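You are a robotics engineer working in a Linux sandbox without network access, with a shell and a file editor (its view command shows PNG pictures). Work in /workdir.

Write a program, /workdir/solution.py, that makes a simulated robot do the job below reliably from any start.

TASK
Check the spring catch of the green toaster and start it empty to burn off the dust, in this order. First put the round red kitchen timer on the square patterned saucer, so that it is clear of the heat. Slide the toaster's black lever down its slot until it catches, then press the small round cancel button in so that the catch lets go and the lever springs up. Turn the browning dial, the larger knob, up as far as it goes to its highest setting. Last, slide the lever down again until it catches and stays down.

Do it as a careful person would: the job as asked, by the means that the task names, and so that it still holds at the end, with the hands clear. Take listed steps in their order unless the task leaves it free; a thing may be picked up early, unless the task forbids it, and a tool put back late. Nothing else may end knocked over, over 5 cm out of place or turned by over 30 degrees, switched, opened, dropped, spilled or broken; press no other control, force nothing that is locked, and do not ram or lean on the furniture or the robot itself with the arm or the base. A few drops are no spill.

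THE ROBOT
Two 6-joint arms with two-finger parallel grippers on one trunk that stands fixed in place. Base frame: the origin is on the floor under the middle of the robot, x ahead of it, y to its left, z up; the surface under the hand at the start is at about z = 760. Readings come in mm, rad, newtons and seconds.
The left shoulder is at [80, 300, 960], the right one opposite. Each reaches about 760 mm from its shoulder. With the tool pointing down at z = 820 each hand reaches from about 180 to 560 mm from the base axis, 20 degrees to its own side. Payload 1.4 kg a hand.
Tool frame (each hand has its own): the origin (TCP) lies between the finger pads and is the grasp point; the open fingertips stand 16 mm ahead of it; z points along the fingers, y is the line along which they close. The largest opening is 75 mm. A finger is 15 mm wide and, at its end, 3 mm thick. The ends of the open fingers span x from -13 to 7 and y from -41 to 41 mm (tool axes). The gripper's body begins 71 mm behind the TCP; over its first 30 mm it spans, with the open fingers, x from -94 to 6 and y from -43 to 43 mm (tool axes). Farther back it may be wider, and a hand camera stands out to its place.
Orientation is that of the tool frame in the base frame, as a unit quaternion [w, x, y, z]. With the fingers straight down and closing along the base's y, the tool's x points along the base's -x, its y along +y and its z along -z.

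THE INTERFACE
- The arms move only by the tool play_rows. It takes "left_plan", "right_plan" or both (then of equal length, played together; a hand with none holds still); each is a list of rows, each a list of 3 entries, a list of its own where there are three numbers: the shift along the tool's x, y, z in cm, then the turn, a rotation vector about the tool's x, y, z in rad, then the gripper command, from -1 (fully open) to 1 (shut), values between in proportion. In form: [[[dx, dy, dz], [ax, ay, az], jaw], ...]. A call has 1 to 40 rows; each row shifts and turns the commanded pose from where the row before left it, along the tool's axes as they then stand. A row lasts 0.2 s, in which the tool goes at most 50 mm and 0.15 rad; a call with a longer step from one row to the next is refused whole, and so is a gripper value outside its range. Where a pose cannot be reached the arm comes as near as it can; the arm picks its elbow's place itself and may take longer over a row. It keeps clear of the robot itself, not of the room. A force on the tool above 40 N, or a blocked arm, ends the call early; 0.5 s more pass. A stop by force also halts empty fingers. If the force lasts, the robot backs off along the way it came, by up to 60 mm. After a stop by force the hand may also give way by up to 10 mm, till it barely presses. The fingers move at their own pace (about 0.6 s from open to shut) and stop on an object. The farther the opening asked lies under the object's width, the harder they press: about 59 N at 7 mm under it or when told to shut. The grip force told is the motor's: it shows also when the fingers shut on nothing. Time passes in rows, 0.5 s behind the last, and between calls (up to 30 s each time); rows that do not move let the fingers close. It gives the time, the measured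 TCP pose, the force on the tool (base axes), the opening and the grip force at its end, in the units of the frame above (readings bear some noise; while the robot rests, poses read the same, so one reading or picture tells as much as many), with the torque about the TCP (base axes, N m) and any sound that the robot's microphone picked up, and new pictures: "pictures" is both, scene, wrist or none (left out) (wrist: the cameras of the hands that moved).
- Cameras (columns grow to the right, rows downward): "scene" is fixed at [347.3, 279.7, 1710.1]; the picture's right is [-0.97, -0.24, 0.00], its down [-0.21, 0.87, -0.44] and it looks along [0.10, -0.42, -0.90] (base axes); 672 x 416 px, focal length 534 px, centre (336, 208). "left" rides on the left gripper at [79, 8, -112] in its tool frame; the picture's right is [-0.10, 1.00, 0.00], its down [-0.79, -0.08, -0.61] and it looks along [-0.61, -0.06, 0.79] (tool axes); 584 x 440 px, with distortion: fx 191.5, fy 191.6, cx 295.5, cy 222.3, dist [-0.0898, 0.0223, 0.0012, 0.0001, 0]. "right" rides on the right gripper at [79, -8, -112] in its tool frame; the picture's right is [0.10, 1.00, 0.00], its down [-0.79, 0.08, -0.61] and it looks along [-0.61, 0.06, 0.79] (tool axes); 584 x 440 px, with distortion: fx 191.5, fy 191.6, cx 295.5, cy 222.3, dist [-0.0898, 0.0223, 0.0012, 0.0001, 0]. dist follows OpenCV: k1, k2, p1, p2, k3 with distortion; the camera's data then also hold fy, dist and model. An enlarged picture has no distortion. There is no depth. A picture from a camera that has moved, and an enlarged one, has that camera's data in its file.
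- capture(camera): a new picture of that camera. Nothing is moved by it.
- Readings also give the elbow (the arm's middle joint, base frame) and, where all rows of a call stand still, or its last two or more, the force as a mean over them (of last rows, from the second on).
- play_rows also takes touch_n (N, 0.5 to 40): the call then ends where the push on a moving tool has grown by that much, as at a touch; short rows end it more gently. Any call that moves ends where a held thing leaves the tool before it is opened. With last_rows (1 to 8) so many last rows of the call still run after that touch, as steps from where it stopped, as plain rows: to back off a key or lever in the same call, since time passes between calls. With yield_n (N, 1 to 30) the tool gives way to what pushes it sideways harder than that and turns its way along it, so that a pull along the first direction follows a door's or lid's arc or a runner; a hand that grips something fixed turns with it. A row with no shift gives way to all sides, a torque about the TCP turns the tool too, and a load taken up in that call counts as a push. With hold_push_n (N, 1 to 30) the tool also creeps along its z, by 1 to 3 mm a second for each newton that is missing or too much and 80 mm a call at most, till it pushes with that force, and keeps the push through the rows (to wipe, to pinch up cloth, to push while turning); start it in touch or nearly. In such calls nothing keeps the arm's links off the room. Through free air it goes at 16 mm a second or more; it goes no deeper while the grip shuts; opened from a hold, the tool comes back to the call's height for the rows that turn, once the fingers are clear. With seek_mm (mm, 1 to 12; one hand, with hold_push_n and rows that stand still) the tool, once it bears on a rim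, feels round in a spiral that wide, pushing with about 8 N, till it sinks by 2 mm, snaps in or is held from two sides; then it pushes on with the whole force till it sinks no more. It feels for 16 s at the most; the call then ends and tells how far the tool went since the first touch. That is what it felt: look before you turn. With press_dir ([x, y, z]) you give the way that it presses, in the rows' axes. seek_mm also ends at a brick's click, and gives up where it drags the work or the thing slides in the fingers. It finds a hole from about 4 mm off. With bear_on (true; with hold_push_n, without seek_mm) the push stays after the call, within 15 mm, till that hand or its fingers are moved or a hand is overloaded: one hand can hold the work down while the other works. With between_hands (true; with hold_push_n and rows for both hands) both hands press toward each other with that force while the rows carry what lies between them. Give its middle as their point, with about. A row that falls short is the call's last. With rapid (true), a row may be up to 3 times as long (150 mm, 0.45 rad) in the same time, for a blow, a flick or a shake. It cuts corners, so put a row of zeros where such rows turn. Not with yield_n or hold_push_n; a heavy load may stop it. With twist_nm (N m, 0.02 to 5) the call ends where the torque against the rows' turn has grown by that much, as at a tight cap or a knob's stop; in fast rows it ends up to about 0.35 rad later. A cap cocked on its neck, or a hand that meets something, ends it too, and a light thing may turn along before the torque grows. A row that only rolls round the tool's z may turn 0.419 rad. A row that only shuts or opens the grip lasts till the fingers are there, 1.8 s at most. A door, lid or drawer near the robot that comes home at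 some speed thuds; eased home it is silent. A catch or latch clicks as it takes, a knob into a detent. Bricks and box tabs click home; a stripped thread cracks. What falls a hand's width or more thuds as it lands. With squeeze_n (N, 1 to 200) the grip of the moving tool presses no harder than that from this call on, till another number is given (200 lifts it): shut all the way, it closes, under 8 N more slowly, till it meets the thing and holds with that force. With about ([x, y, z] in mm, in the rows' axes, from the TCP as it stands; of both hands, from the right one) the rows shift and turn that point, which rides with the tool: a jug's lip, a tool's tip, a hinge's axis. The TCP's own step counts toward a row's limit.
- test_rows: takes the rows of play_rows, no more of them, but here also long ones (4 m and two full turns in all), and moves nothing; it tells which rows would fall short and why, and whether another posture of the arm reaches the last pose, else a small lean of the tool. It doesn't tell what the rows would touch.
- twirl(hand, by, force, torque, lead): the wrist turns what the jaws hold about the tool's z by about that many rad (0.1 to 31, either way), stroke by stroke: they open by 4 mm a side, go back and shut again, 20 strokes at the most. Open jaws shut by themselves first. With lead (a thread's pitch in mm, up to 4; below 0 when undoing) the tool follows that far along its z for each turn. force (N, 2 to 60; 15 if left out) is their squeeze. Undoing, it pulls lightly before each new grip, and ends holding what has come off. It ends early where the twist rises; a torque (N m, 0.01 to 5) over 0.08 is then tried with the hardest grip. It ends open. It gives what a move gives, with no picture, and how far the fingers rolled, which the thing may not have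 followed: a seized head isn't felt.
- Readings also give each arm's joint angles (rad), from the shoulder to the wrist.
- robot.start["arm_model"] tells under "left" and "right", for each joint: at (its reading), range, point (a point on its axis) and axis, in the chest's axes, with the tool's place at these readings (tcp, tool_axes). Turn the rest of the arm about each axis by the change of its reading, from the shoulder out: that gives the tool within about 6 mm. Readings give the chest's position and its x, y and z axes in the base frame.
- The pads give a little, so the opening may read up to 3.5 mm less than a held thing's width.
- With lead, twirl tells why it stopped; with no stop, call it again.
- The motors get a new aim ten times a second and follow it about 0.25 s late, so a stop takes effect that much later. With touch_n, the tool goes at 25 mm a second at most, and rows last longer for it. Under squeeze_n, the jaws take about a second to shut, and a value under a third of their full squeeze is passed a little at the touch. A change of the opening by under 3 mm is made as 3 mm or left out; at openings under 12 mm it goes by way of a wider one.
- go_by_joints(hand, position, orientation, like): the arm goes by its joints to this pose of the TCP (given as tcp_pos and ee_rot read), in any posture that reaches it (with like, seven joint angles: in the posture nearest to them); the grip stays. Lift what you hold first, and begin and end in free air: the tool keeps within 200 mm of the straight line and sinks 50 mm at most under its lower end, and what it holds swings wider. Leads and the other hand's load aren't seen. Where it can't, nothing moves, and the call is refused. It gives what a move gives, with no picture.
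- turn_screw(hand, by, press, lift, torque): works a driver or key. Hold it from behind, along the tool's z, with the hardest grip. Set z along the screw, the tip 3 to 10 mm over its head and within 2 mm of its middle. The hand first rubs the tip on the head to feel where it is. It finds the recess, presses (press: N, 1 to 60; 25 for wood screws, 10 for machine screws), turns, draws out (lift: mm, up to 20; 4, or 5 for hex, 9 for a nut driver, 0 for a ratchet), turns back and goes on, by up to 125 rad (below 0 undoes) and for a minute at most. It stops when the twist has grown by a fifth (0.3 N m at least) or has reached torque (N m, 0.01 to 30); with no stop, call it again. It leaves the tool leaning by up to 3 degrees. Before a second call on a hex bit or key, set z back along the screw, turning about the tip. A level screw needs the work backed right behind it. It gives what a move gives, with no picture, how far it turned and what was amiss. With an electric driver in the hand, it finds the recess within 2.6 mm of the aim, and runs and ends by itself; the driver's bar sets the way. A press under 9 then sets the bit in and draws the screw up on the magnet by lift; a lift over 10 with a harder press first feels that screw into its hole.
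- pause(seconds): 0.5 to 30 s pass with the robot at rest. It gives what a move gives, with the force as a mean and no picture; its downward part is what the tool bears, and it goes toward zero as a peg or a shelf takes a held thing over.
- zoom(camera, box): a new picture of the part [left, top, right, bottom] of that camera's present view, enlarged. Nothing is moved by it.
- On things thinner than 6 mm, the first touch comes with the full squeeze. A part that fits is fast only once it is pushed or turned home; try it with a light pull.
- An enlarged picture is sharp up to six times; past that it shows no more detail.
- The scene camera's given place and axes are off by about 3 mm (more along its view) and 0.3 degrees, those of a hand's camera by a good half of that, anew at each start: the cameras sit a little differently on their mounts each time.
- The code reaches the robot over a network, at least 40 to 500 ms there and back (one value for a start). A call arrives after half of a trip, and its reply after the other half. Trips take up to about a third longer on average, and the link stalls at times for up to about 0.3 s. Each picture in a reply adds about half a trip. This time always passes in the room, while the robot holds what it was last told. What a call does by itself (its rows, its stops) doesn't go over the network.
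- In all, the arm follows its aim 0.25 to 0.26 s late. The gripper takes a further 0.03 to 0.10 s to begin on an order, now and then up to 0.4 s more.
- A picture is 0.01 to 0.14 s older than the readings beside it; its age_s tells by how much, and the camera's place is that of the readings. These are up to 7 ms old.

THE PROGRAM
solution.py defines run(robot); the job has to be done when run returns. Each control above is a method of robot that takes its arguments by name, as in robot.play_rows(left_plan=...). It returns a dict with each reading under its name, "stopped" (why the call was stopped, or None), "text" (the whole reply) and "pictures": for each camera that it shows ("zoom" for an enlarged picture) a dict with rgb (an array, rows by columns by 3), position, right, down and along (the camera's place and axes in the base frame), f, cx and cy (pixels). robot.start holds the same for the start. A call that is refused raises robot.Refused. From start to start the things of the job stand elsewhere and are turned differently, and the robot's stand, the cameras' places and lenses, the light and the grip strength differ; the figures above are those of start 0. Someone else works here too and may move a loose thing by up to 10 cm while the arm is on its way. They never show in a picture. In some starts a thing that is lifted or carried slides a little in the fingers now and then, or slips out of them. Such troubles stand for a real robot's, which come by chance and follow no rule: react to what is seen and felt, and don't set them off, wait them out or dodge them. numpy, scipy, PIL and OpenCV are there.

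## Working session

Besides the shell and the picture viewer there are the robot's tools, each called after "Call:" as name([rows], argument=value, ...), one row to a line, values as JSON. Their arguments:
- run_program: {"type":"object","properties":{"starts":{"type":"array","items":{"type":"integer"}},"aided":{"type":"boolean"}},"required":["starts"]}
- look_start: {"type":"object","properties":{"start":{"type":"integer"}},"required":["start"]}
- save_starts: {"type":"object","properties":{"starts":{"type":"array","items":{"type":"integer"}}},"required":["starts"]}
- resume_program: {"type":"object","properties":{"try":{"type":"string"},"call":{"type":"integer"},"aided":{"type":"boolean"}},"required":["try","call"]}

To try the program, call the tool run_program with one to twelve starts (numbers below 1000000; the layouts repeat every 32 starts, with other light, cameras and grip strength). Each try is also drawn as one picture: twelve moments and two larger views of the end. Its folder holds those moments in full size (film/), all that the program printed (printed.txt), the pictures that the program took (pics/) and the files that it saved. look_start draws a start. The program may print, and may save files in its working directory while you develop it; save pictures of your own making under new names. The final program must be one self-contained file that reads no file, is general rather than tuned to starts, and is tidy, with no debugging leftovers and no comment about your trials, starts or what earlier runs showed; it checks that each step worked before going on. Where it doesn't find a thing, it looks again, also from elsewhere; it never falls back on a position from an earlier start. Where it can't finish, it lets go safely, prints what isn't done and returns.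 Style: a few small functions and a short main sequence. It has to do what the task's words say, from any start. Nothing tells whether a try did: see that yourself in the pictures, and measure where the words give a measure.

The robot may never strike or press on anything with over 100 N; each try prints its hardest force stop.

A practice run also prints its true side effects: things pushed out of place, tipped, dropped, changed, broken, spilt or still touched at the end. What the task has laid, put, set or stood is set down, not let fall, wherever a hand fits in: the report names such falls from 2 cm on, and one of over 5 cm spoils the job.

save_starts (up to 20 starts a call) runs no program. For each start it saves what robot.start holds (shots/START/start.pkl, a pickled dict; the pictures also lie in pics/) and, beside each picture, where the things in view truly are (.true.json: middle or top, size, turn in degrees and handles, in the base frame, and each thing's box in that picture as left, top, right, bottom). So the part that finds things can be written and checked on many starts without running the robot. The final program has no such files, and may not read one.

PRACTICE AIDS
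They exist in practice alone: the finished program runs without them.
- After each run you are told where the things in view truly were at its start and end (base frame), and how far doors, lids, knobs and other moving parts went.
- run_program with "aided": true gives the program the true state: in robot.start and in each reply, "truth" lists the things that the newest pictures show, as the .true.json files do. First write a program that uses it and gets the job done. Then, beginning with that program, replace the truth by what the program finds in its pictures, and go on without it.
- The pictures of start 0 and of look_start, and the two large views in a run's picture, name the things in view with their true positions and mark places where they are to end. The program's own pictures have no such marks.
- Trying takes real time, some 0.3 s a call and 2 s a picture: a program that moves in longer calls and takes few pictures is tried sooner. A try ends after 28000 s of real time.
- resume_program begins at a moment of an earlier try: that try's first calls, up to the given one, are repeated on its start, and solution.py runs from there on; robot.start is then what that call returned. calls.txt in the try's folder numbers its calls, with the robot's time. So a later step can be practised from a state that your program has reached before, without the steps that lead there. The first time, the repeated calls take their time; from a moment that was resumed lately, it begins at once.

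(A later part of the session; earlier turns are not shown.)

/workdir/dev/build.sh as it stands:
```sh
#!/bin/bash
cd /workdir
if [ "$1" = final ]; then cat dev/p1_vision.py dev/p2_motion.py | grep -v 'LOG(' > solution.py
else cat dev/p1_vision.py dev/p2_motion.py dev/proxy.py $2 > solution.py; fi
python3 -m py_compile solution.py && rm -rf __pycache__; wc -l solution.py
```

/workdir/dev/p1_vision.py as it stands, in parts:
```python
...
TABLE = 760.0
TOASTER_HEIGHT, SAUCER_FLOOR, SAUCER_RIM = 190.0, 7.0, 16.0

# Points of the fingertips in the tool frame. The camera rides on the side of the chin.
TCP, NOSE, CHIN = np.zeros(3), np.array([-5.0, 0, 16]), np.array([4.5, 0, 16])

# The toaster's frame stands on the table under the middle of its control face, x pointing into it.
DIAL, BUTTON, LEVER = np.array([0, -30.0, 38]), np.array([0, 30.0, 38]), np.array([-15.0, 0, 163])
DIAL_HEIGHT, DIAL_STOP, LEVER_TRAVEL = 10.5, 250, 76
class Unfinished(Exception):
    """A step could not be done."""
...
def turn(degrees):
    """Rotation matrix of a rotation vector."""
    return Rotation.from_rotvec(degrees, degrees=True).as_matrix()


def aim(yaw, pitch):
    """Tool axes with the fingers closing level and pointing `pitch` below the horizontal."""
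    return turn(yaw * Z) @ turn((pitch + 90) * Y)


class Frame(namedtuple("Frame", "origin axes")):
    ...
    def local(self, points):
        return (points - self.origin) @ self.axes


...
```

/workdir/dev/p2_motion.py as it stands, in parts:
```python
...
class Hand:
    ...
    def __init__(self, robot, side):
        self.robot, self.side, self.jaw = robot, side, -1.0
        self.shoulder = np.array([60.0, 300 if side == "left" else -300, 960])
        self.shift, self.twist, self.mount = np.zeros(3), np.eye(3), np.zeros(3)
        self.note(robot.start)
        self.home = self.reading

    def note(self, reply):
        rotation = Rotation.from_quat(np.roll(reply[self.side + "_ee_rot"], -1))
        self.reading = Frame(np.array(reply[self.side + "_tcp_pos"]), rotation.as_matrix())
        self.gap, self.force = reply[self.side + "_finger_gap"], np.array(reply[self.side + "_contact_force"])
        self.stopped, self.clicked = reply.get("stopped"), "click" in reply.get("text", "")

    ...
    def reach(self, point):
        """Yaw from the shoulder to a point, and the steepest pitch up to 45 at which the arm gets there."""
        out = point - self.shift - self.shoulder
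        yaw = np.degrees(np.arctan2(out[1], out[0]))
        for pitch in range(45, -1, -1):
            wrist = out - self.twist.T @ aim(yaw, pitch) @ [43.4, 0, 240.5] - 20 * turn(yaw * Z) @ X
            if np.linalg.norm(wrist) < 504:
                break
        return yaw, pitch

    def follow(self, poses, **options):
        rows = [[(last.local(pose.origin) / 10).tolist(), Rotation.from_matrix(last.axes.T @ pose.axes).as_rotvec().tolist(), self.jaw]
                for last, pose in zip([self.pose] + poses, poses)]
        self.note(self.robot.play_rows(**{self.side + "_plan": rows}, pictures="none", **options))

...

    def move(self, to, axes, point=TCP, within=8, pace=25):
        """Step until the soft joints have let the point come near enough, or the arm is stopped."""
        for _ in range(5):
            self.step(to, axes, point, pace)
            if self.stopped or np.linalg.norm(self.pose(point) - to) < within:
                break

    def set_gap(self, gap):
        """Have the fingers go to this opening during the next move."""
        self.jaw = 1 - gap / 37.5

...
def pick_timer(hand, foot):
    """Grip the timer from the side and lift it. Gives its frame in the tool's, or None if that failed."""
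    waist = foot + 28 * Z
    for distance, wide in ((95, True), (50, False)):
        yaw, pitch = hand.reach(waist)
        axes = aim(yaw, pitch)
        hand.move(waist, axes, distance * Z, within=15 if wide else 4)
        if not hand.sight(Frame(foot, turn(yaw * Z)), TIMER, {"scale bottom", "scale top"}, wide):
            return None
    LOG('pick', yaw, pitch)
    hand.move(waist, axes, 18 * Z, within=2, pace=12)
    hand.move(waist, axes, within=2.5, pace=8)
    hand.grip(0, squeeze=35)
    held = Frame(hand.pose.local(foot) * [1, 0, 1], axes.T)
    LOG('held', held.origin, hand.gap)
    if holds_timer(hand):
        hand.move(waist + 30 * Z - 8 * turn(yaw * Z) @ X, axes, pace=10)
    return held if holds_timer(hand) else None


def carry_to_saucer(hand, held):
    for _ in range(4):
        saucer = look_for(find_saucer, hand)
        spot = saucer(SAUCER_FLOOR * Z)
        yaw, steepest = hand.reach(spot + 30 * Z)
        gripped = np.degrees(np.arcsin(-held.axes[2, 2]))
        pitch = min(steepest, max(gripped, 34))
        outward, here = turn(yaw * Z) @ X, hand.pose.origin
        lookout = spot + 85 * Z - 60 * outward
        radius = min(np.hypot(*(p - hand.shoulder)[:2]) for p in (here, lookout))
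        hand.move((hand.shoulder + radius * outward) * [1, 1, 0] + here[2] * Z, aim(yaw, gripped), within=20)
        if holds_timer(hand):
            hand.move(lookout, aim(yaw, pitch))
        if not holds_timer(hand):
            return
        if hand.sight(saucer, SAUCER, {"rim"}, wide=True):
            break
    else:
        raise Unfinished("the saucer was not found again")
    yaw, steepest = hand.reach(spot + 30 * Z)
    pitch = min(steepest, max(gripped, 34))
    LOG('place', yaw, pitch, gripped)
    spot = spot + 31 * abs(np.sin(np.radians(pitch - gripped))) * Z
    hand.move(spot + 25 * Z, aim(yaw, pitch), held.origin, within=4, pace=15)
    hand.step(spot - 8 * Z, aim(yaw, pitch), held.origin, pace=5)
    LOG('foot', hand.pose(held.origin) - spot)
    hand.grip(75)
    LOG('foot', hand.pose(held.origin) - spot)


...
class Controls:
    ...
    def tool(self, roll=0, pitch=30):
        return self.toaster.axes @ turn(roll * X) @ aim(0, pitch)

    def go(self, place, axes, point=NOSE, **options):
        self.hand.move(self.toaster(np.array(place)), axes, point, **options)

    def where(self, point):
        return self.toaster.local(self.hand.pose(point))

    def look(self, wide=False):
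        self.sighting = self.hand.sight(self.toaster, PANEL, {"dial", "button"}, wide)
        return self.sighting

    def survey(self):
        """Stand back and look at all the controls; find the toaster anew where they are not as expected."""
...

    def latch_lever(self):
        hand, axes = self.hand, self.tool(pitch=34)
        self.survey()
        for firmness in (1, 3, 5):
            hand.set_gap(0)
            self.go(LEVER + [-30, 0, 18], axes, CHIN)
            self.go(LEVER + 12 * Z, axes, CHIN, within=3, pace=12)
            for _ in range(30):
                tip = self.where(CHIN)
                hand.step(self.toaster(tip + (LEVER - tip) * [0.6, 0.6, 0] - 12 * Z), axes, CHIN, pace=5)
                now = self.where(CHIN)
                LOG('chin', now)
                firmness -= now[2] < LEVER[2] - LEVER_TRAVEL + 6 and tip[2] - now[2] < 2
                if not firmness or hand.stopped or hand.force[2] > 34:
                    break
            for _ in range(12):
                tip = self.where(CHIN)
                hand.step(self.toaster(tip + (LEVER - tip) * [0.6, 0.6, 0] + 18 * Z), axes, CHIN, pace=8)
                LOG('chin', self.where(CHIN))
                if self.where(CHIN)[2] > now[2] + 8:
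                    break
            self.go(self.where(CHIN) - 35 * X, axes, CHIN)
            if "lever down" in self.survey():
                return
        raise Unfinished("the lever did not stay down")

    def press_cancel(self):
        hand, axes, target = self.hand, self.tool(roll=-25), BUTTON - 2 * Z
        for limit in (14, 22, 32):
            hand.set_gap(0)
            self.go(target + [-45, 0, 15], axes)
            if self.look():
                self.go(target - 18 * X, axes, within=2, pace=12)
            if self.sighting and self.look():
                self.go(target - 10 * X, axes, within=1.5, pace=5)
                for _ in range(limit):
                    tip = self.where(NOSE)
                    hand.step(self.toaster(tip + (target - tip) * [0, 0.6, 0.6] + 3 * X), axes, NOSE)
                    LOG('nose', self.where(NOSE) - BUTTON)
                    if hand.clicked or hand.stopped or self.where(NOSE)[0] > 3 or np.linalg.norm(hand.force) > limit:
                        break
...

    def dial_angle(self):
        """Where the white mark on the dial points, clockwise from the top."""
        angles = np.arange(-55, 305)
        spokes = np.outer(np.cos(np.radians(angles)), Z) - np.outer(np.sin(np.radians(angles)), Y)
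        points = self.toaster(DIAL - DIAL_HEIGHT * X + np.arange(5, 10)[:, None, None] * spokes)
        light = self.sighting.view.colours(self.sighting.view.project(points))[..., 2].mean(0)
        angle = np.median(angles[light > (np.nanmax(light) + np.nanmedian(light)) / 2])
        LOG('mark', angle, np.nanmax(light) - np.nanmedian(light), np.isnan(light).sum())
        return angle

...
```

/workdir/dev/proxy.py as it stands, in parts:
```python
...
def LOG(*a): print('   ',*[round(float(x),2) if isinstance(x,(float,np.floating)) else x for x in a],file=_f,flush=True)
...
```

View /workdir/runs/008_start7/film.png

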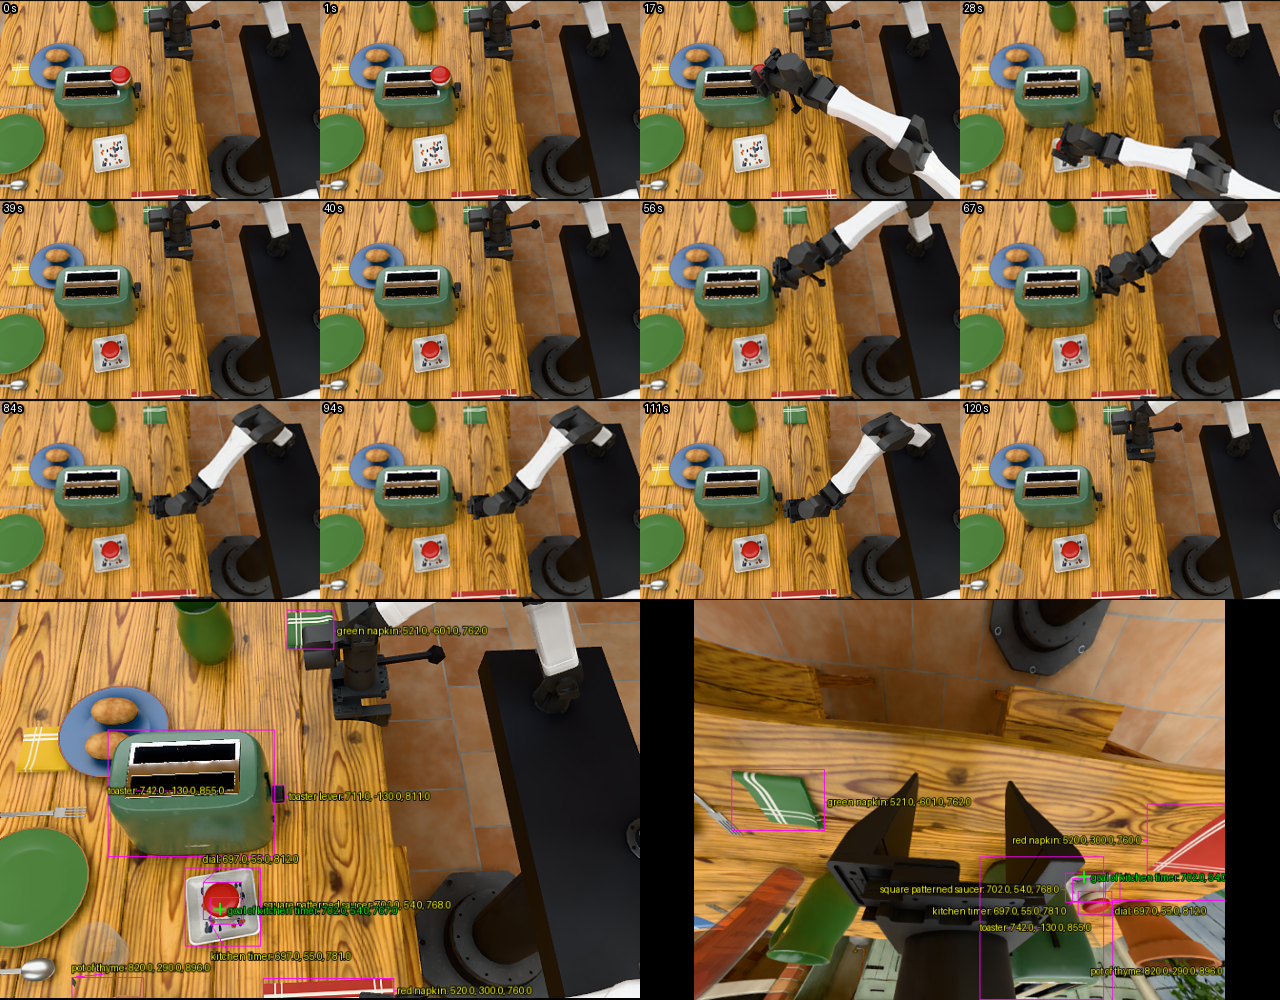

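```bash
cd /workdir && sed -n '8,175p' runs/008_start7/log.txt | cut -c1-190 | sed "s/'//g; s/gap //" | awk '/^    (chin|nose)/{printf " %s",$0; next}{printf "\n%s",$0}'
```

```text
    saucer 0.9 [696.  50. 776.]
5 t5.3 l 18 [ 563.8  -76.8 1005.9] F [-6.5  5.8 -0.3] 75.0  
6 zoom left 
    sight [-0.6 -6.7 -7.3  6.4 -1.9 -0.1] {scale bottom: 100, scale top: 100, left: 95, right: 90} total [-0.6 -6.7 -7.3] [ 6.4 -1.9 -0.1]
7 t6.9 l 2 [ 601.5 -105.9 1009.4] F [-11.2   7.7  -2.3] 75.0  
8 t7.7 l 1 [ 601.  -104.1 1006.9] F [ 1.  -0.3  0.9] 75.0  
9 t8.6 l 1 [ 599.8 -101.6  998.2] F [ 1.9 -1.5  1.9] 75.0  
10 zoom left 
    sight [-3.  -0.3 -2.   0.5 -0.  -0.1] {scale bottom: 100, scale top: 94, left: 92, right: 88} total [-3.6 -7.  -9.3] [ 6.9 -1.9 -0.1]
    pick -36.57 19
11 t10.1 l 3 [ 627.6 -118.2  991.8] F [-12.5   8.1  -2.7] 75.0  
12 t11.4 l 3 [ 642.1 -129.   988.1] F [-10.6   5.8  -0.9] 75.0  
13 t12.8 l 1 [ 642.  -129.5  988.6] F [-2.2  1.9  1.1] 61.2 tim=[644.0, -129.0, 967.0] tdial=0.1 
    held [27.9  0.   8.9] 61.2
14 t14.2 l 3 [ 637.  -122.5  990.2] F [-5.2  4.  -2.7] 61.2 tim=[639.0, -122.0, 968.0] tilt=1 tdial=0.0 
15 t15.5 l 3 [ 631.9 -118.1  996.7] F [-5.6  2.8 -5.6] 61.2 tim=[633.0, -118.0, 973.0] tilt=3 
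16 t16.8 l 3 [ 636.3 -119.6 1016.8] F [-4.   2.4 -4.3] 61.2 tim=[638.0, -119.0, 993.0] tilt=2 
17 capture scene 
    saucer 0.9 [696.  50. 776.]
18 t19.6 l 9 [646.7  82.1 991.7] F [ 7.6 -2.5 -0.3] 61.2 tim=[648.0, 84.0, 971.0] tilt=0 
19 t20.7 l 2 [ 644.1   88.2 1011.5] F [-6.   1.5 -5.2] 61.2 tim=[645.0, 88.0, 991.0] tilt=1 
20 t22.7 l 7 [646.9  61.  887.8] F [-9.   3.4 -1.6] 61.2 tim=[646.0, 66.0, 869.0] tilt=13 
21 t23.8 l 2 [644.6  70.9 865.4] F [ 3.  -1.1  0.1] 61.2 tim=[642.0, 74.0, 848.0] tilt=15 
22 t24.6 l 1 [643.4  79.3 857. ] F [-1.1 -0.8 -0.3] 61.2 tim=[640.0, 82.0, 839.0] tilt=16 
23 zoom left 
    sight [ 4.2  3.4  0.  -0.4  1.  -5.4] {rim: 99} total [ 0.6 -3.6 -9.3] [ 6.5 -1.3 -5.5]
    place -21.2 34 19.0
24 t27.3 l 5 [705.1  55.6 840.5] F [ 4.1 -1.1 -1.3] 61.0 tim=[703.0, 61.0, 821.0] 
25 t28.1 l 1 [704.6  50.5 837.4] F [-4.7  1.  -1.3] 61.0 tim=[702.0, 56.0, 819.0] 
26 t30.2 l 7 [703.8  46.1 807.5] F [0.2 0.  0. ] 61.0 tim=[701.0, 52.0, 788.0] tilt=13 
    foot [ 0.7 -4.6 -4.9]
27 t31.2 l 1 [707.3  44.7 811.6] F [-5.7  2.2  0.4] 75.0 tim=[697.0, 55.0, 781.0] tilt=0 tdial=0.1 
    foot [ 4.8 -6.2 -1. ]
28 t32.1 l 1 [707.4  44.6 811.8] F [-4.4  1.5  0.2] 75.0  
29 t33.7 l 5 [652.1  64.4 841.4] F [10.4 -4.6 -2.7] 75.0  
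30 t37.4 l 15 [379.1 276.1 864.6] F [ 6.7 -0.2  0.1] 75.0  
31 t38.6 l 2 [392.4 306.6 884.5] F [-7.  -0.2 -1.3] 75.0  
32 capture scene 
    timer 0.88 [692.  50. 812.]
33 capture scene 
    saucer 0.91 [698.  50. 776.]
34 capture scene 
    toaster 0.88 [ 738. -136.  950.]
35 capture scene 
    toaster 0.88 [ 738. -136.  950.]
36 t43.2 r 10 [ 466.8 -136.4  917.4] F [ 1.3  0.2 -0.4] 75.0  
37 zoom right 
    sight [ -5.  -13.9 -15.5  -2.8   1.7   0.5] {dial: 92, button: 100, slot: 100, plinth: 100, lever up: 93, lever down: 5} total [ -5.  -13.9 -15.5] [-2.8  1.7  0.5]
38 t45.3 r 3 [ 530.1 -121.9  918.2] F [-7.3 -3.1 -0.1] 75.0  
39 zoom right 
    sight [ 2.4  3.5  1.3 -0.   0.8  0. ] {dial: 95, button: 100, slot: 100, plinth: 100, lever up: 90, lever down: 0} total [ -2.5 -10.5 -14.2] [-2.8  2.5  0.6]
40 t46.8 r 3 [ 548.7 -128.   956.1] F [-1.6 -0.6 -3.4] 0.0  
41 t47.7 r 1 [ 549.3 -126.8  969.6] F [ 1.2  0.5 -0.1] 0.0  
42 t49.0 r 3 [ 579.2 -125.3  974.5] F [-7.9 -2.1 -1.6] 0.0  
43 t50.0 r 2 [ 580.3 -124.8  962.8] F [-8.2 -2.6 -0.4] 0.0  
44 t51.3 r 3 [ 582.6 -123.1  955.7] F [-0.5  1.6  2.4] 0.0       chin [-12.1   2.6 168.8]
45 t52.5 r 3 [ 585.  -123.6  952.2] F [ 1.  -0.1  3. ] 0.0       chin [ -9.4   2.1 165.6]
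46 t53.8 r 3 [ 586.9 -122.9  951.6] F [-2.1  0.3  4.3] 0.0       chin [ -7.4   2.8 165.1]
47 t55.0 r 3 [ 588.2 -122.8  948.3] F [-4.7 -1.5  3.7] 0.0 lev=2.2      chin [ -6.1   2.9 161.8]
48 t56.4 r 3 [ 587.4 -123.5  942.9] F [-5.9 -2.3  4.1] 0.0 lev=7.4      chin [ -7.1   2.1 156.2]
49 t57.7 r 3 [ 586.2 -122.7  938.1] F [-5.4 -1.9  6.9] 0.0 lev=11.8      chin [ -8.4   2.9 151.4]
50 t58.9 r 3 [ 584.3 -122.3  931. ] F [ 0.3 -0.5  7. ] 0.0 lev=18.7      chin [-10.3   3.3 144.3]
51 t60.2 r 3 [ 584.  -122.4  925.3] F [-1.  -0.7  8. ] 0.0 lev=24.0      chin [-10.5   3.2 138.6]
52 t61.4 r 3 [ 583.7 -123.3  919.2] F [-4.7 -1.6  7.4] 0.0 lev=29.6      chin [-10.8   2.3 132.5]
53 t62.7 r 3 [ 584.  -124.2  913.1] F [-1.   0.9  9.1] 0.0 lev=35.3      chin [-10.5   1.4 126.4]
54 t64.1 r 3 [ 583.6 -124.5  905.8] F [1.2 1.  9.7] 0.0 lev=42.5      chin [-11.    1.1 119.1]
55 t65.4 r 3 [ 583.2 -124.   899.6] F [-1.1 -0.5 11.2] 0.0 lev=48.0      chin [-11.3   1.6 112.9]
56 t66.6 r 3 [ 582.9 -124.1  893. ] F [-2.1  0.1 11.2] 0.0 lev=54.4      chin [-11.6   1.5 106.3]
57 t67.9 r 3 [ 577.4 -126.9  872.2] F [-0.8 -0.1  9.6] 0.0 lev=75.5      chin [-17.7  -1.5  85. ]
58 t69.1 r 3 [ 582.4 -124.1  870.6] F [-3.   0.2 12.3] 0.0 lev=76.0      chin [-11.9   1.6  84.1]
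59 t70.4 r 3 [ 578.7 -126.6  871.9] F [ 0.3 -0.6  8.1] 0.0 lev=75.6      chin [-16.5  -1.3  84.6]
60 t71.7 r 3 [ 571.4 -128.6  873.9] F [-0.8 -1.1  6.8] 0.0 lev=75.4      chin [-24.1  -3.4  86.4]
61 t72.9 r 3 [ 546.5 -137.3  850.8] F [-2.6 -1.4  1.3] 0.0       chin [-50.5 -12.4  62.3]
62 t74.3 r 4 [ 560.5 -132.1  858.5] F [1.7 1.8 0.9] 0.0       chin [-34.7  -6.6  71.2]
63 t75.6 r 3 [ 562.5 -132.8  862.6] F [-3.8 -0.8 -1.5] 0.0 lev=74.4      chin [-32.8  -7.4  75.2]
64 t76.8 r 3 [ 563.4 -130.2  866.3] F [-3.3 -0.5 -2.9] 0.0       chin [-32.   -4.8  78.9]
65 t78.1 r 3 [ 580.5 -125.4  898.2] F [ 0.1 -0.4 -2.2] 0.0 lev=75.4      chin [-13.7   0.2 111.8]
66 t79.3 r 2 [ 554.5 -125.4  906.7] F [ 4.5  1.8 -1.2] 0.0  
67 t80.3 r 1 [ 546.  -125.5  897.7] F [-1.6 -2.  -1.4] 0.0  
68 t81.7 r 1 [ 529.5 -125.8  915.7] F [ 1.9  0.7 -0.3] 74.8  
69 zoom right 
    sight [-0.4 -3.2 -3.6  0.  -1.4  0.3] {dial: 95, button: 100, slot: 81, plinth: 100, lever up: 0, lever down: 91} total [ -2.9 -13.7 -17.8] [-2.7  1.2  0.9]
70 t83.6 r 5 [543.4 -88.1 838.5] F [-3.8 -3.4  4.2] 0.0  
71 zoom right 
    sight [ 6.4 -0.1  4.7 -1.   0.2 -0.7] {dial: 95, button: 100, slot: 83, plinth: 100, lever up: 0, lever down: 84} total [  3.5 -13.7 -13.1] [-3.8  1.4  0.2]
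72 t85.3 r 3 [565.1 -88.8 813.6] F [-5.6 -2.6  2.6] 0.0  
73 t86.1 r 1 [567.4 -87.5 815.2] F [ 1.4  3.7 -0.2] 0.0  
74 t87.0 r 1 [567.  -90.2 812.4] F [0.1 0.8 2.1] 0.0  
75 zoom right 
    sight [-0.1  3.   1.   0.1  1.9  0.1] {dial: 96, button: 0, slot: 82, plinth: 100, lever up: 0, lever down: 83} total [  3.4 -10.8 -12.1] [-3.6  3.3  0.4]
76 capture scene 
    toaster 0.87 [ 738. -136.  950.]
77 t90.0 r 7 [ 461.4 -129.8  918.4] F [ 3.2  2.8 -0.4] 75.0  
78 zoom right 
    sight [-8.   1.1 -7.7  0.8 -0.9  1. ] {dial: 96, button: 100, slot: 85, plinth: 100, lever up: 0, lever down: 93} total [ -4.5 -12.7 -20.8] [-3.   0.5  1.2]
79 t92.0 r 3 [ 528.8 -125.6  926. ] F [-4.3 -2.1 -0.3] 75.0  
80 zoom right 
    sight [-0.2  1.5  3.9  0.3  0.6 -0.1] {dial: 95, button: 100, slot: 82, plinth: 100, lever up: 0, lever down: 91} total [ -4.8 -11.2 -16.9] [-2.7  1.1  1.1]
81 t93.9 r 5 [547.9 -92.7 831.5] F [-1.5 -1.8  1.6] 0.0  
82 zoom right 
    sight [ 8.  -2.7  3.3 -1.  -0.1 -0.6] {dial: 95, button: 100, slot: 80, plinth: 100, lever up: 0, lever down: 82} total [  3.2 -13.8 -13.6] [-3.7  1.   0.5]
83 t95.5 r 3 [564.5 -88.3 813.9] F [-4.  -1.3  1.5] 0.0  
84 t96.3 r 1 [567.2 -89.2 814.2] F [-3.   0.4  1.4] 0.0  
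85 t97.2 r 1 [567.6 -89.5 814.4] F [0.8 1.1 0.6] 0.0  
86 t98.0 r 1 [566.3 -90.3 812.3] F [-0.1  0.3  0.1] 0.0  
87 zoom right 
    sight [-0.1  2.3  1.5  0.1  2.2  0.2] {dial: 96, button: 0, slot: 83, plinth: 100, lever up: 0, lever down: 86} total [  3.1 -11.5 -12. ] [-3.6  3.3  0.8]
88 capture scene 
    toaster 0.87 [ 738. -136.  950.]
89 t101.1 r 7 [ 463.3 -129.9  919.7] F [ 4.5  2.4 -1.4] 74.5  
90 zoom right 
    sight [-7.6  0.1 -7.5  0.8 -0.5  0.9] {dial: 92, button: 100, slot: 85, plinth: 100, lever up: 0, lever down: 93} total [ -4.4 -13.7 -21.1] [-3.   0.5  1.5]
91 t103.3 r 3 [ 526.7 -125.2  924.9] F [-5.1 -2.6 -0.4] 74.5  
92 zoom right 
    sight [-2.4  1.8  4.2  0.3  0.1 -0. ] {dial: 94, button: 100, slot: 81, plinth: 100, lever up: 0, lever down: 91} total [ -6.8 -11.9 -16.9] [-2.7  0.6  1.4]
93 t105.2 r 5 [549.5 -91.2 831.8] F [-5.8 -5.9  3. ] 0.0  
94 zoom right 
    sight [ 9.5 -2.2  4.4 -1.2  0.7 -0.7] {dial: 95, button: 100, slot: 82, plinth: 100, lever up: 0, lever down: 83} total [  2.6 -14.1 -12.5] [-3.8  1.3  0.7]
95 t106.8 r 3 [566.3 -87.4 814. ] F [-3.9 -3.2  2.6] 0.0  
96 t107.7 r 1 [568.1 -89.  815.1] F [-1.1 -0.4  2.3] 0.0  
97 t108.5 r 1 [568.2 -88.8 812.1] F [2.  2.3 0.6] 0.0  
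98 t109.4 r 1 [564.7 -90.2 808.2] F [1.4 1.9 1.6] 0.0  
99 t110.2 r 1 [563.1 -93.1 806.2] F [-2.1 -1.2  0.1] 0.0  
100 zoom right 
    sight [-0.3  2.5  0.3  0.2  1.8  0.5] {dial: 95, button: 0, slot: 84, plinth: 100, lever up: 0, lever down: 84} total [  2.4 -11.6 -12.2] [-3.6  3.1  1.3]
101 capture scene 
    toaster 0.87 [ 738. -136.  950.]
102 t113.3 r 7 [ 464.  -126.5  923.2] F [ 2.7  3.  -1.6] 75.0  
103 zoom right 
    sight [-7.7  0.8 -8.7  0.8 -0.9  0.6] {dial: 93, button: 100, slot: 85, plinth: 100, lever up: 0, lever down: 94} total [ -5.1 -13.3 -21.2] [-3.   0.3  1.3]
104 t115.5 r 3 [ 528.2 -126.7  925.2] F [-7.  -3.7 -0.4] 75.0  
105 zoom right 
    sight [-1.7  1.9  4.6  0.4  0.4 -0.1] {dial: 94, button: 100, slot: 83, plinth: 100, lever up: 0, lever down: 91} total [ -6.7 -11.3 -16.5] [-2.6  0.8  1.2]
106 t117.4 r 5 [ 475.8 -126.5  961.1] F [ 4.8  0.4 -1.5] 75.0  
107 t120.1 r 10 [ 391.2 -294.   879.3] F [-6.3  0.9 -1.3] 75.0  
```

```bash
cd /workdir && python3 - <<'EOF'
s=open('dev/p1_vision.py').read()
s=s.replace("190.0, 7.0, 16.0","190.0, 4.0, 16.0")
s=s.replace("TCP, NOSE, CHIN = np.zeros(3), np.array([-5.0, 0, 16]), np.array([4.5, 0, 16])","TCP, NOSE, CHIN = np.zeros(3), np.array([-5.0, 0, 16]), np.array([4.5, 0, 16])\nWRIST = np.array([-43.4, 0, -240.5])")
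s=s.replace('''def aim(yaw''','''def rotation_vector(matrix):
    return Rotation.from_matrix(matrix).as_rotvec(degrees=True)


def aim(yaw''')
open('dev/p1_vision.py','w').write(s)
s=open('dev/p2_motion.py').read()
a=s.index("    def follow(self"); b=s.index("    def move(self")
s=s[:a]+'''    def follow(self, poses, lead=None, **options):
        """Command a path from the present pose on, while the command's lead over the tool changes to `lead`."""
        commands = []
        for pose, ahead in zip([self.pose] + poses, np.linspace(self.lead, self.lead if lead is None else lead, len(poses) + 1)):
            axes = pose.axes @ turn(ahead[3:])
            commands.append(Frame(pose(WRIST) + ahead[:3] - axes @ WRIST, axes))
        rows = [[(last.local(new.origin) / 10).tolist(), np.radians(rotation_vector(last.axes.T @ new.axes)).tolist(), self.jaw]
                for last, new in zip(commands, commands[1:])]
        self.note(self.robot.play_rows(**{self.side + "_plan": rows}, pictures="none", **options))
        self.lead = np.r_[commands[-1](WRIST) - self.pose(WRIST), rotation_vector(self.pose.axes.T @ commands[-1].axes)] * (not self.stopped)
        LOG('lead', self.lead)

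    def step(self, to, axes, point=TCP, pace=25, lead=None):
        """Command the straight move that would bring a point of the tool to a place."""
        start = self.pose
        shift, swing = to - axes @ point - start.origin, rotation_vector(axes @ start.axes.T)
        rows = np.ceil(max(np.linalg.norm(shift) / pace, np.linalg.norm(swing) / 6, 1 if lead is None else 10))
        self.follow([Frame(start.origin + shift * k, turn(swing * k) @ start.axes) for k in np.linspace(0, 1, int(min(rows, 40)) + 1)[1:]], lead)

'''+s[b:]
s=s.replace('''        self.note(robot.start)
''','''        self.lead = np.zeros(6)  # shift and turn of the commanded wrist from the measured one
        self.note(robot.start)
''')
s=s.replace("self.twist.T @ aim(yaw, pitch) @ [43.4, 0, 240.5] - 20","self.twist.T @ aim(yaw, pitch) @ -WRIST - 20")
s=s.replace("hand.move(waist + 30 * Z - 8 * turn(yaw * Z) @ X, axes, pace=10)","hand.step(waist + 55 * Z, axes, pace=12)\n        hand.move(waist + 35 * Z - 10 * turn(yaw * Z) @ X, axes, within=12, pace=12)")
s=s.replace("hand.step(spot - 8 * Z, aim(yaw, pitch), held.origin, pace=5)","hand.step(spot - 16 * Z - 4 * outward, aim(yaw, pitch), held.origin, pace=5)")
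a=s.index("    def latch_lever"); b=s.index("    def dial_angle")
s=s[:a]+'''    def latch_lever(self):
        hand, axes = self.hand, self.tool(pitch=30)
        self.survey()
        for firmness in (1, 3, 5):
            hand.set_gap(0)
            self.go(LEVER + [-30, 0, 18], axes, CHIN, within=12)
            self.go(LEVER + [-2, 0, 12], axes, CHIN, within=3, pace=12)
            slack = hand.lead
            for _ in range(35):
                height = self.where(CHIN)[2]
                hand.step(self.toaster(LEVER * X + [-5, 0, height - 12]), axes, CHIN, pace=5)
                now = self.where(CHIN)
                LOG('chin', now)
                firmness -= now[2] < LEVER[2] - LEVER_TRAVEL + 6 and height - now[2] < 2
                if not firmness or hand.stopped or hand.force[2] > 34:
                    break
            hand.step(self.toaster(now + 25 * Z), axes, CHIN, lead=slack * 0)
            LOG('chin', self.where(CHIN))
            self.go(self.where(CHIN) + [-35, 0, 15], axes, CHIN, within=15)
            if "lever down" in self.survey():
                return
        raise Unfinished("the lever did not stay down")

    def press_cancel(self):
        hand, axes, target = self.hand, self.tool(roll=-25), BUTTON - 2 * Z
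        for limit in (14, 22, 32):
            hand.set_gap(0)
            self.go(target + [-32, 0, 22], axes, within=4)
            if self.look():
                self.go(target - 22 * X, axes, within=3, pace=12)
                self.go(target - 13 * X, axes, within=1.5, pace=5)
                for _ in range(limit):
                    tip = self.where(NOSE)
                    hand.step(self.toaster(tip + (target - tip) * [0, 0.6, 0.6] + 3 * X), axes, NOSE)
                    LOG('nose', self.where(NOSE) - BUTTON)
                    if hand.clicked or hand.stopped or self.where(NOSE)[0] > 3 or np.linalg.norm(hand.force) > limit:
                        break
                hand.step(self.toaster(target - 45 * X), axes, NOSE, lead=np.zeros(6))
            if "lever up" in self.survey():
                return
        raise Unfinished("the lever did not spring up")

'''+s[b:]
open('dev/p2_motion.py','w').write(s)
EOF
cat > dev/lg.sh <<'EOF'
#!/bin/bash
# usage: lg.sh run from to
sed "s/'//g; s/gap //; s/np.float64//g; s/stops so far: [0-9]*//; s/  */ /g; s/\[ /[/g" /workdir/runs/$1/log.txt | awk '/^ /{printf " |%s",$0; next}{printf "\n%s",$0}' | awk -v a=${2:-0} -v b=${3:-9999} '$1+0>=a && $1+0<=b' | cut -c1-${4:-230}
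EOF
chmod +x dev/lg.sh; dev/build.sh
```

```text
559 solution.py
```

Call:
run_program(starts=[0,11], aided=true)

```text
start 0: the program ran to its end; ended at 239 s after 212 calls; force stops 0; side effects: none; picture: runs/009_start0/film.png
truly, at the start (base frame, mm): kitchen timer middle [593.0, -130.0, 967.0], turned 91.0 degrees; square patterned saucer middle [533.0, 71.0, 768.0], turned -129.0 degrees; toaster lever middle [661.0, -130.0, 886.0], slid to -0.0 (shut 0.0, open 76.0); toaster cancel button middle [555.0, -100.0, 798.0], slid to -0.0 (shut 0.0, open 2.0); toaster browning dial middle [552.0, -160.0, 798.0], turned to 100.0 degrees (shut 0.0, open 250.0); red napkin middle [470.0, 300.0, 760.0], its own corners [[580.0, 190.0, 760.0], [580.0, 410.0, 760.0], [360.0, 410.0, 760.0], [360.0, 190.0, 760.0]], 100% lying open; dial middle [592.0, -131.0, 997.0], turned to 0.0 degrees (shut 0.0, open 355.0); green napkin middle [471.0, -601.0, 762.0], its own corners [[524.0, -655.0, 760.0], [525.0, -654.0, 761.0], [524.0, -653.0, 761.0], [521.0, -655.0, 762.0]], 26% lying open; toaster middle [692.0, -130.0, 855.0], turned -90.0 degrees; pot of thyme middle [770.0, 290.0, 896.0], turned 77.0 degrees; water jug middle [708.0, -573.0, 840.0], turned -70.0 degrees
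truly, at the end (base frame, mm): kitchen timer middle [538.0, 70.0, 781.0], turned 104.0 degrees; square patterned saucer middle [533.0, 71.0, 768.0], turned -129.0 degrees; toaster lever middle [663.0, -129.0, 886.0], slid to -0.0 (shut 0.0, open 76.0); toaster cancel button middle [557.0, -99.0, 798.0], slid to -0.0 (shut 0.0, open 2.0); toaster browning dial middle [554.0, -159.0, 798.0], turned to 250.0 degrees (shut 0.0, open 250.0); red napkin middle [470.0, 300.0, 760.0], its own corners [[580.0, 190.0, 760.0], [580.0, 410.0, 760.0], [360.0, 410.0, 760.0], [360.0, 190.0, 760.0]], 100% lying open; dial middle [538.0, 70.0, 812.0], turned to 0.1 degrees (shut 0.0, open 355.0); green napkin middle [471.0, -601.0, 762.0], its own corners [[524.0, -655.0, 760.0], [525.0, -654.0, 761.0], [524.0, -653.0, 761.0], [521.0, -655.0, 762.0]], 26% lying open; toaster middle [694.0, -129.0, 855.0], turned -90.0 degrees; pot of thyme middle [770.0, 290.0, 896.0], turned 77.0 degrees; water jug middle [708.0, -573.0, 840.0], turned -70.0 degrees
truly, parts that move: toaster lever slides from 0 (shut) to 76 (open) mm: -0 at the start, -0 to 75.4 on the way, -0 at the end; toaster cancel button slides from 0 (shut) to 2 (open) mm: -0 at the start, -0 to 1.2 on the way, -0 at the end; toaster browning dial turns from 0 (shut) to 250 (open) degrees: 100 at the start, 99.9 to 250 on the way, 250 at the end; dial turns from 0 (shut) to 355 (open) degrees: 0 at the start, 0 to 0.1 on the way, 0.1 at the end
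Not done: the lever did not stay down

start 11: the program ran to its end; ended at 126 s after 114 calls; force stops 0; side effects: none; picture: runs/009_start11/film.png
truly, at the start (base frame, mm): kitchen timer middle [593.0, -80.0, 967.0], turned 91.0 degrees; square patterned saucer middle [651.0, 148.0, 768.0], turned -10.0 degrees; toaster lever middle [661.0, -80.0, 886.0], slid to -0.0 (shut 0.0, open 76.0); toaster cancel button middle [555.0, -50.0, 798.0], slid to -0.0 (shut 0.0, open 2.0); toaster browning dial middle [552.0, -110.0, 798.0], turned to 100.0 degrees (shut 0.0, open 250.0); red napkin middle [470.0, 350.0, 760.0], its own corners [[580.0, 240.0, 760.0], [580.0, 460.0, 760.0], [360.0, 460.0, 760.0], [360.0, 240.0, 760.0]], 100% lying open; green napkin middle [471.0, -551.0, 762.0], its own corners [[524.0, -605.0, 760.0], [525.0, -604.0, 761.0], [524.0, -603.0, 761.0], [521.0, -605.0, 762.0]], 26% lying open; dial middle [592.0, -81.0, 997.0], turned to 0.0 degrees (shut 0.0, open 355.0); toaster middle [692.0, -80.0, 855.0], turned -90.0 degrees; pot of thyme middle [770.0, 340.0, 896.0], turned 77.0 degrees; water jug middle [708.0, -523.0, 840.0], turned -70.0 degrees; table fork middle [481.0, -700.0, 761.0], turned 0.0 degrees
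truly, at the end (base frame, mm): kitchen timer middle [660.0, 151.0, 781.0], turned 112.0 degrees; square patterned saucer middle [651.0, 148.0, 768.0], turned -10.0 degrees; toaster lever middle [662.0, -80.0, 886.0], slid to -0.0 (shut 0.0, open 76.0); toaster cancel button middle [556.0, -50.0, 798.0], slid to -0.0 (shut 0.0, open 2.0); toaster browning dial middle [553.0, -110.0, 798.0], turned to 100.0 degrees (shut 0.0, open 250.0); red napkin middle [470.0, 350.0, 760.0], its own corners [[580.0, 240.0, 760.0], [580.0, 460.0, 760.0], [360.0, 460.0, 760.0], [360.0, 240.0, 760.0]], 100% lying open; green napkin middle [471.0, -551.0, 762.0], its own corners [[524.0, -605.0, 760.0], [525.0, -604.0, 761.0], [524.0, -603.0, 761.0], [521.0, -605.0, 762.0]], 26% lying open; dial middle [660.0, 151.0, 812.0], turned to 0.1 degrees (shut 0.0, open 355.0); water jug middle [708.0, -523.0, 840.0], turned -70.0 degrees; pot of thyme middle [770.0, 340.0, 896.0], turned 77.0 degrees; toaster middle [693.0, -80.0, 855.0], turned -90.0 degrees; table fork middle [481.0, -700.0, 761.0], turned 0.0 degrees
truly, parts that move: toaster lever slides from 0 (shut) to 76 (open) mm: -0 at the start, -0 to 43.7 on the way, -0 at the end; toaster cancel button slides from 0 (shut) to 2 (open) mm: -0 at the start, -0 to -0 on the way, -0 at the end; toaster browning dial turns from 0 (shut) to 250 (open) degrees: 100 at the start, 100 to 100 on the way, 100 at the end; dial turns from 0 (shut) to 355 (open) degrees: 0 at the start, 0 to 0.1 on the way, 0.1 at the end
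Not done: the lever did not stay down
```

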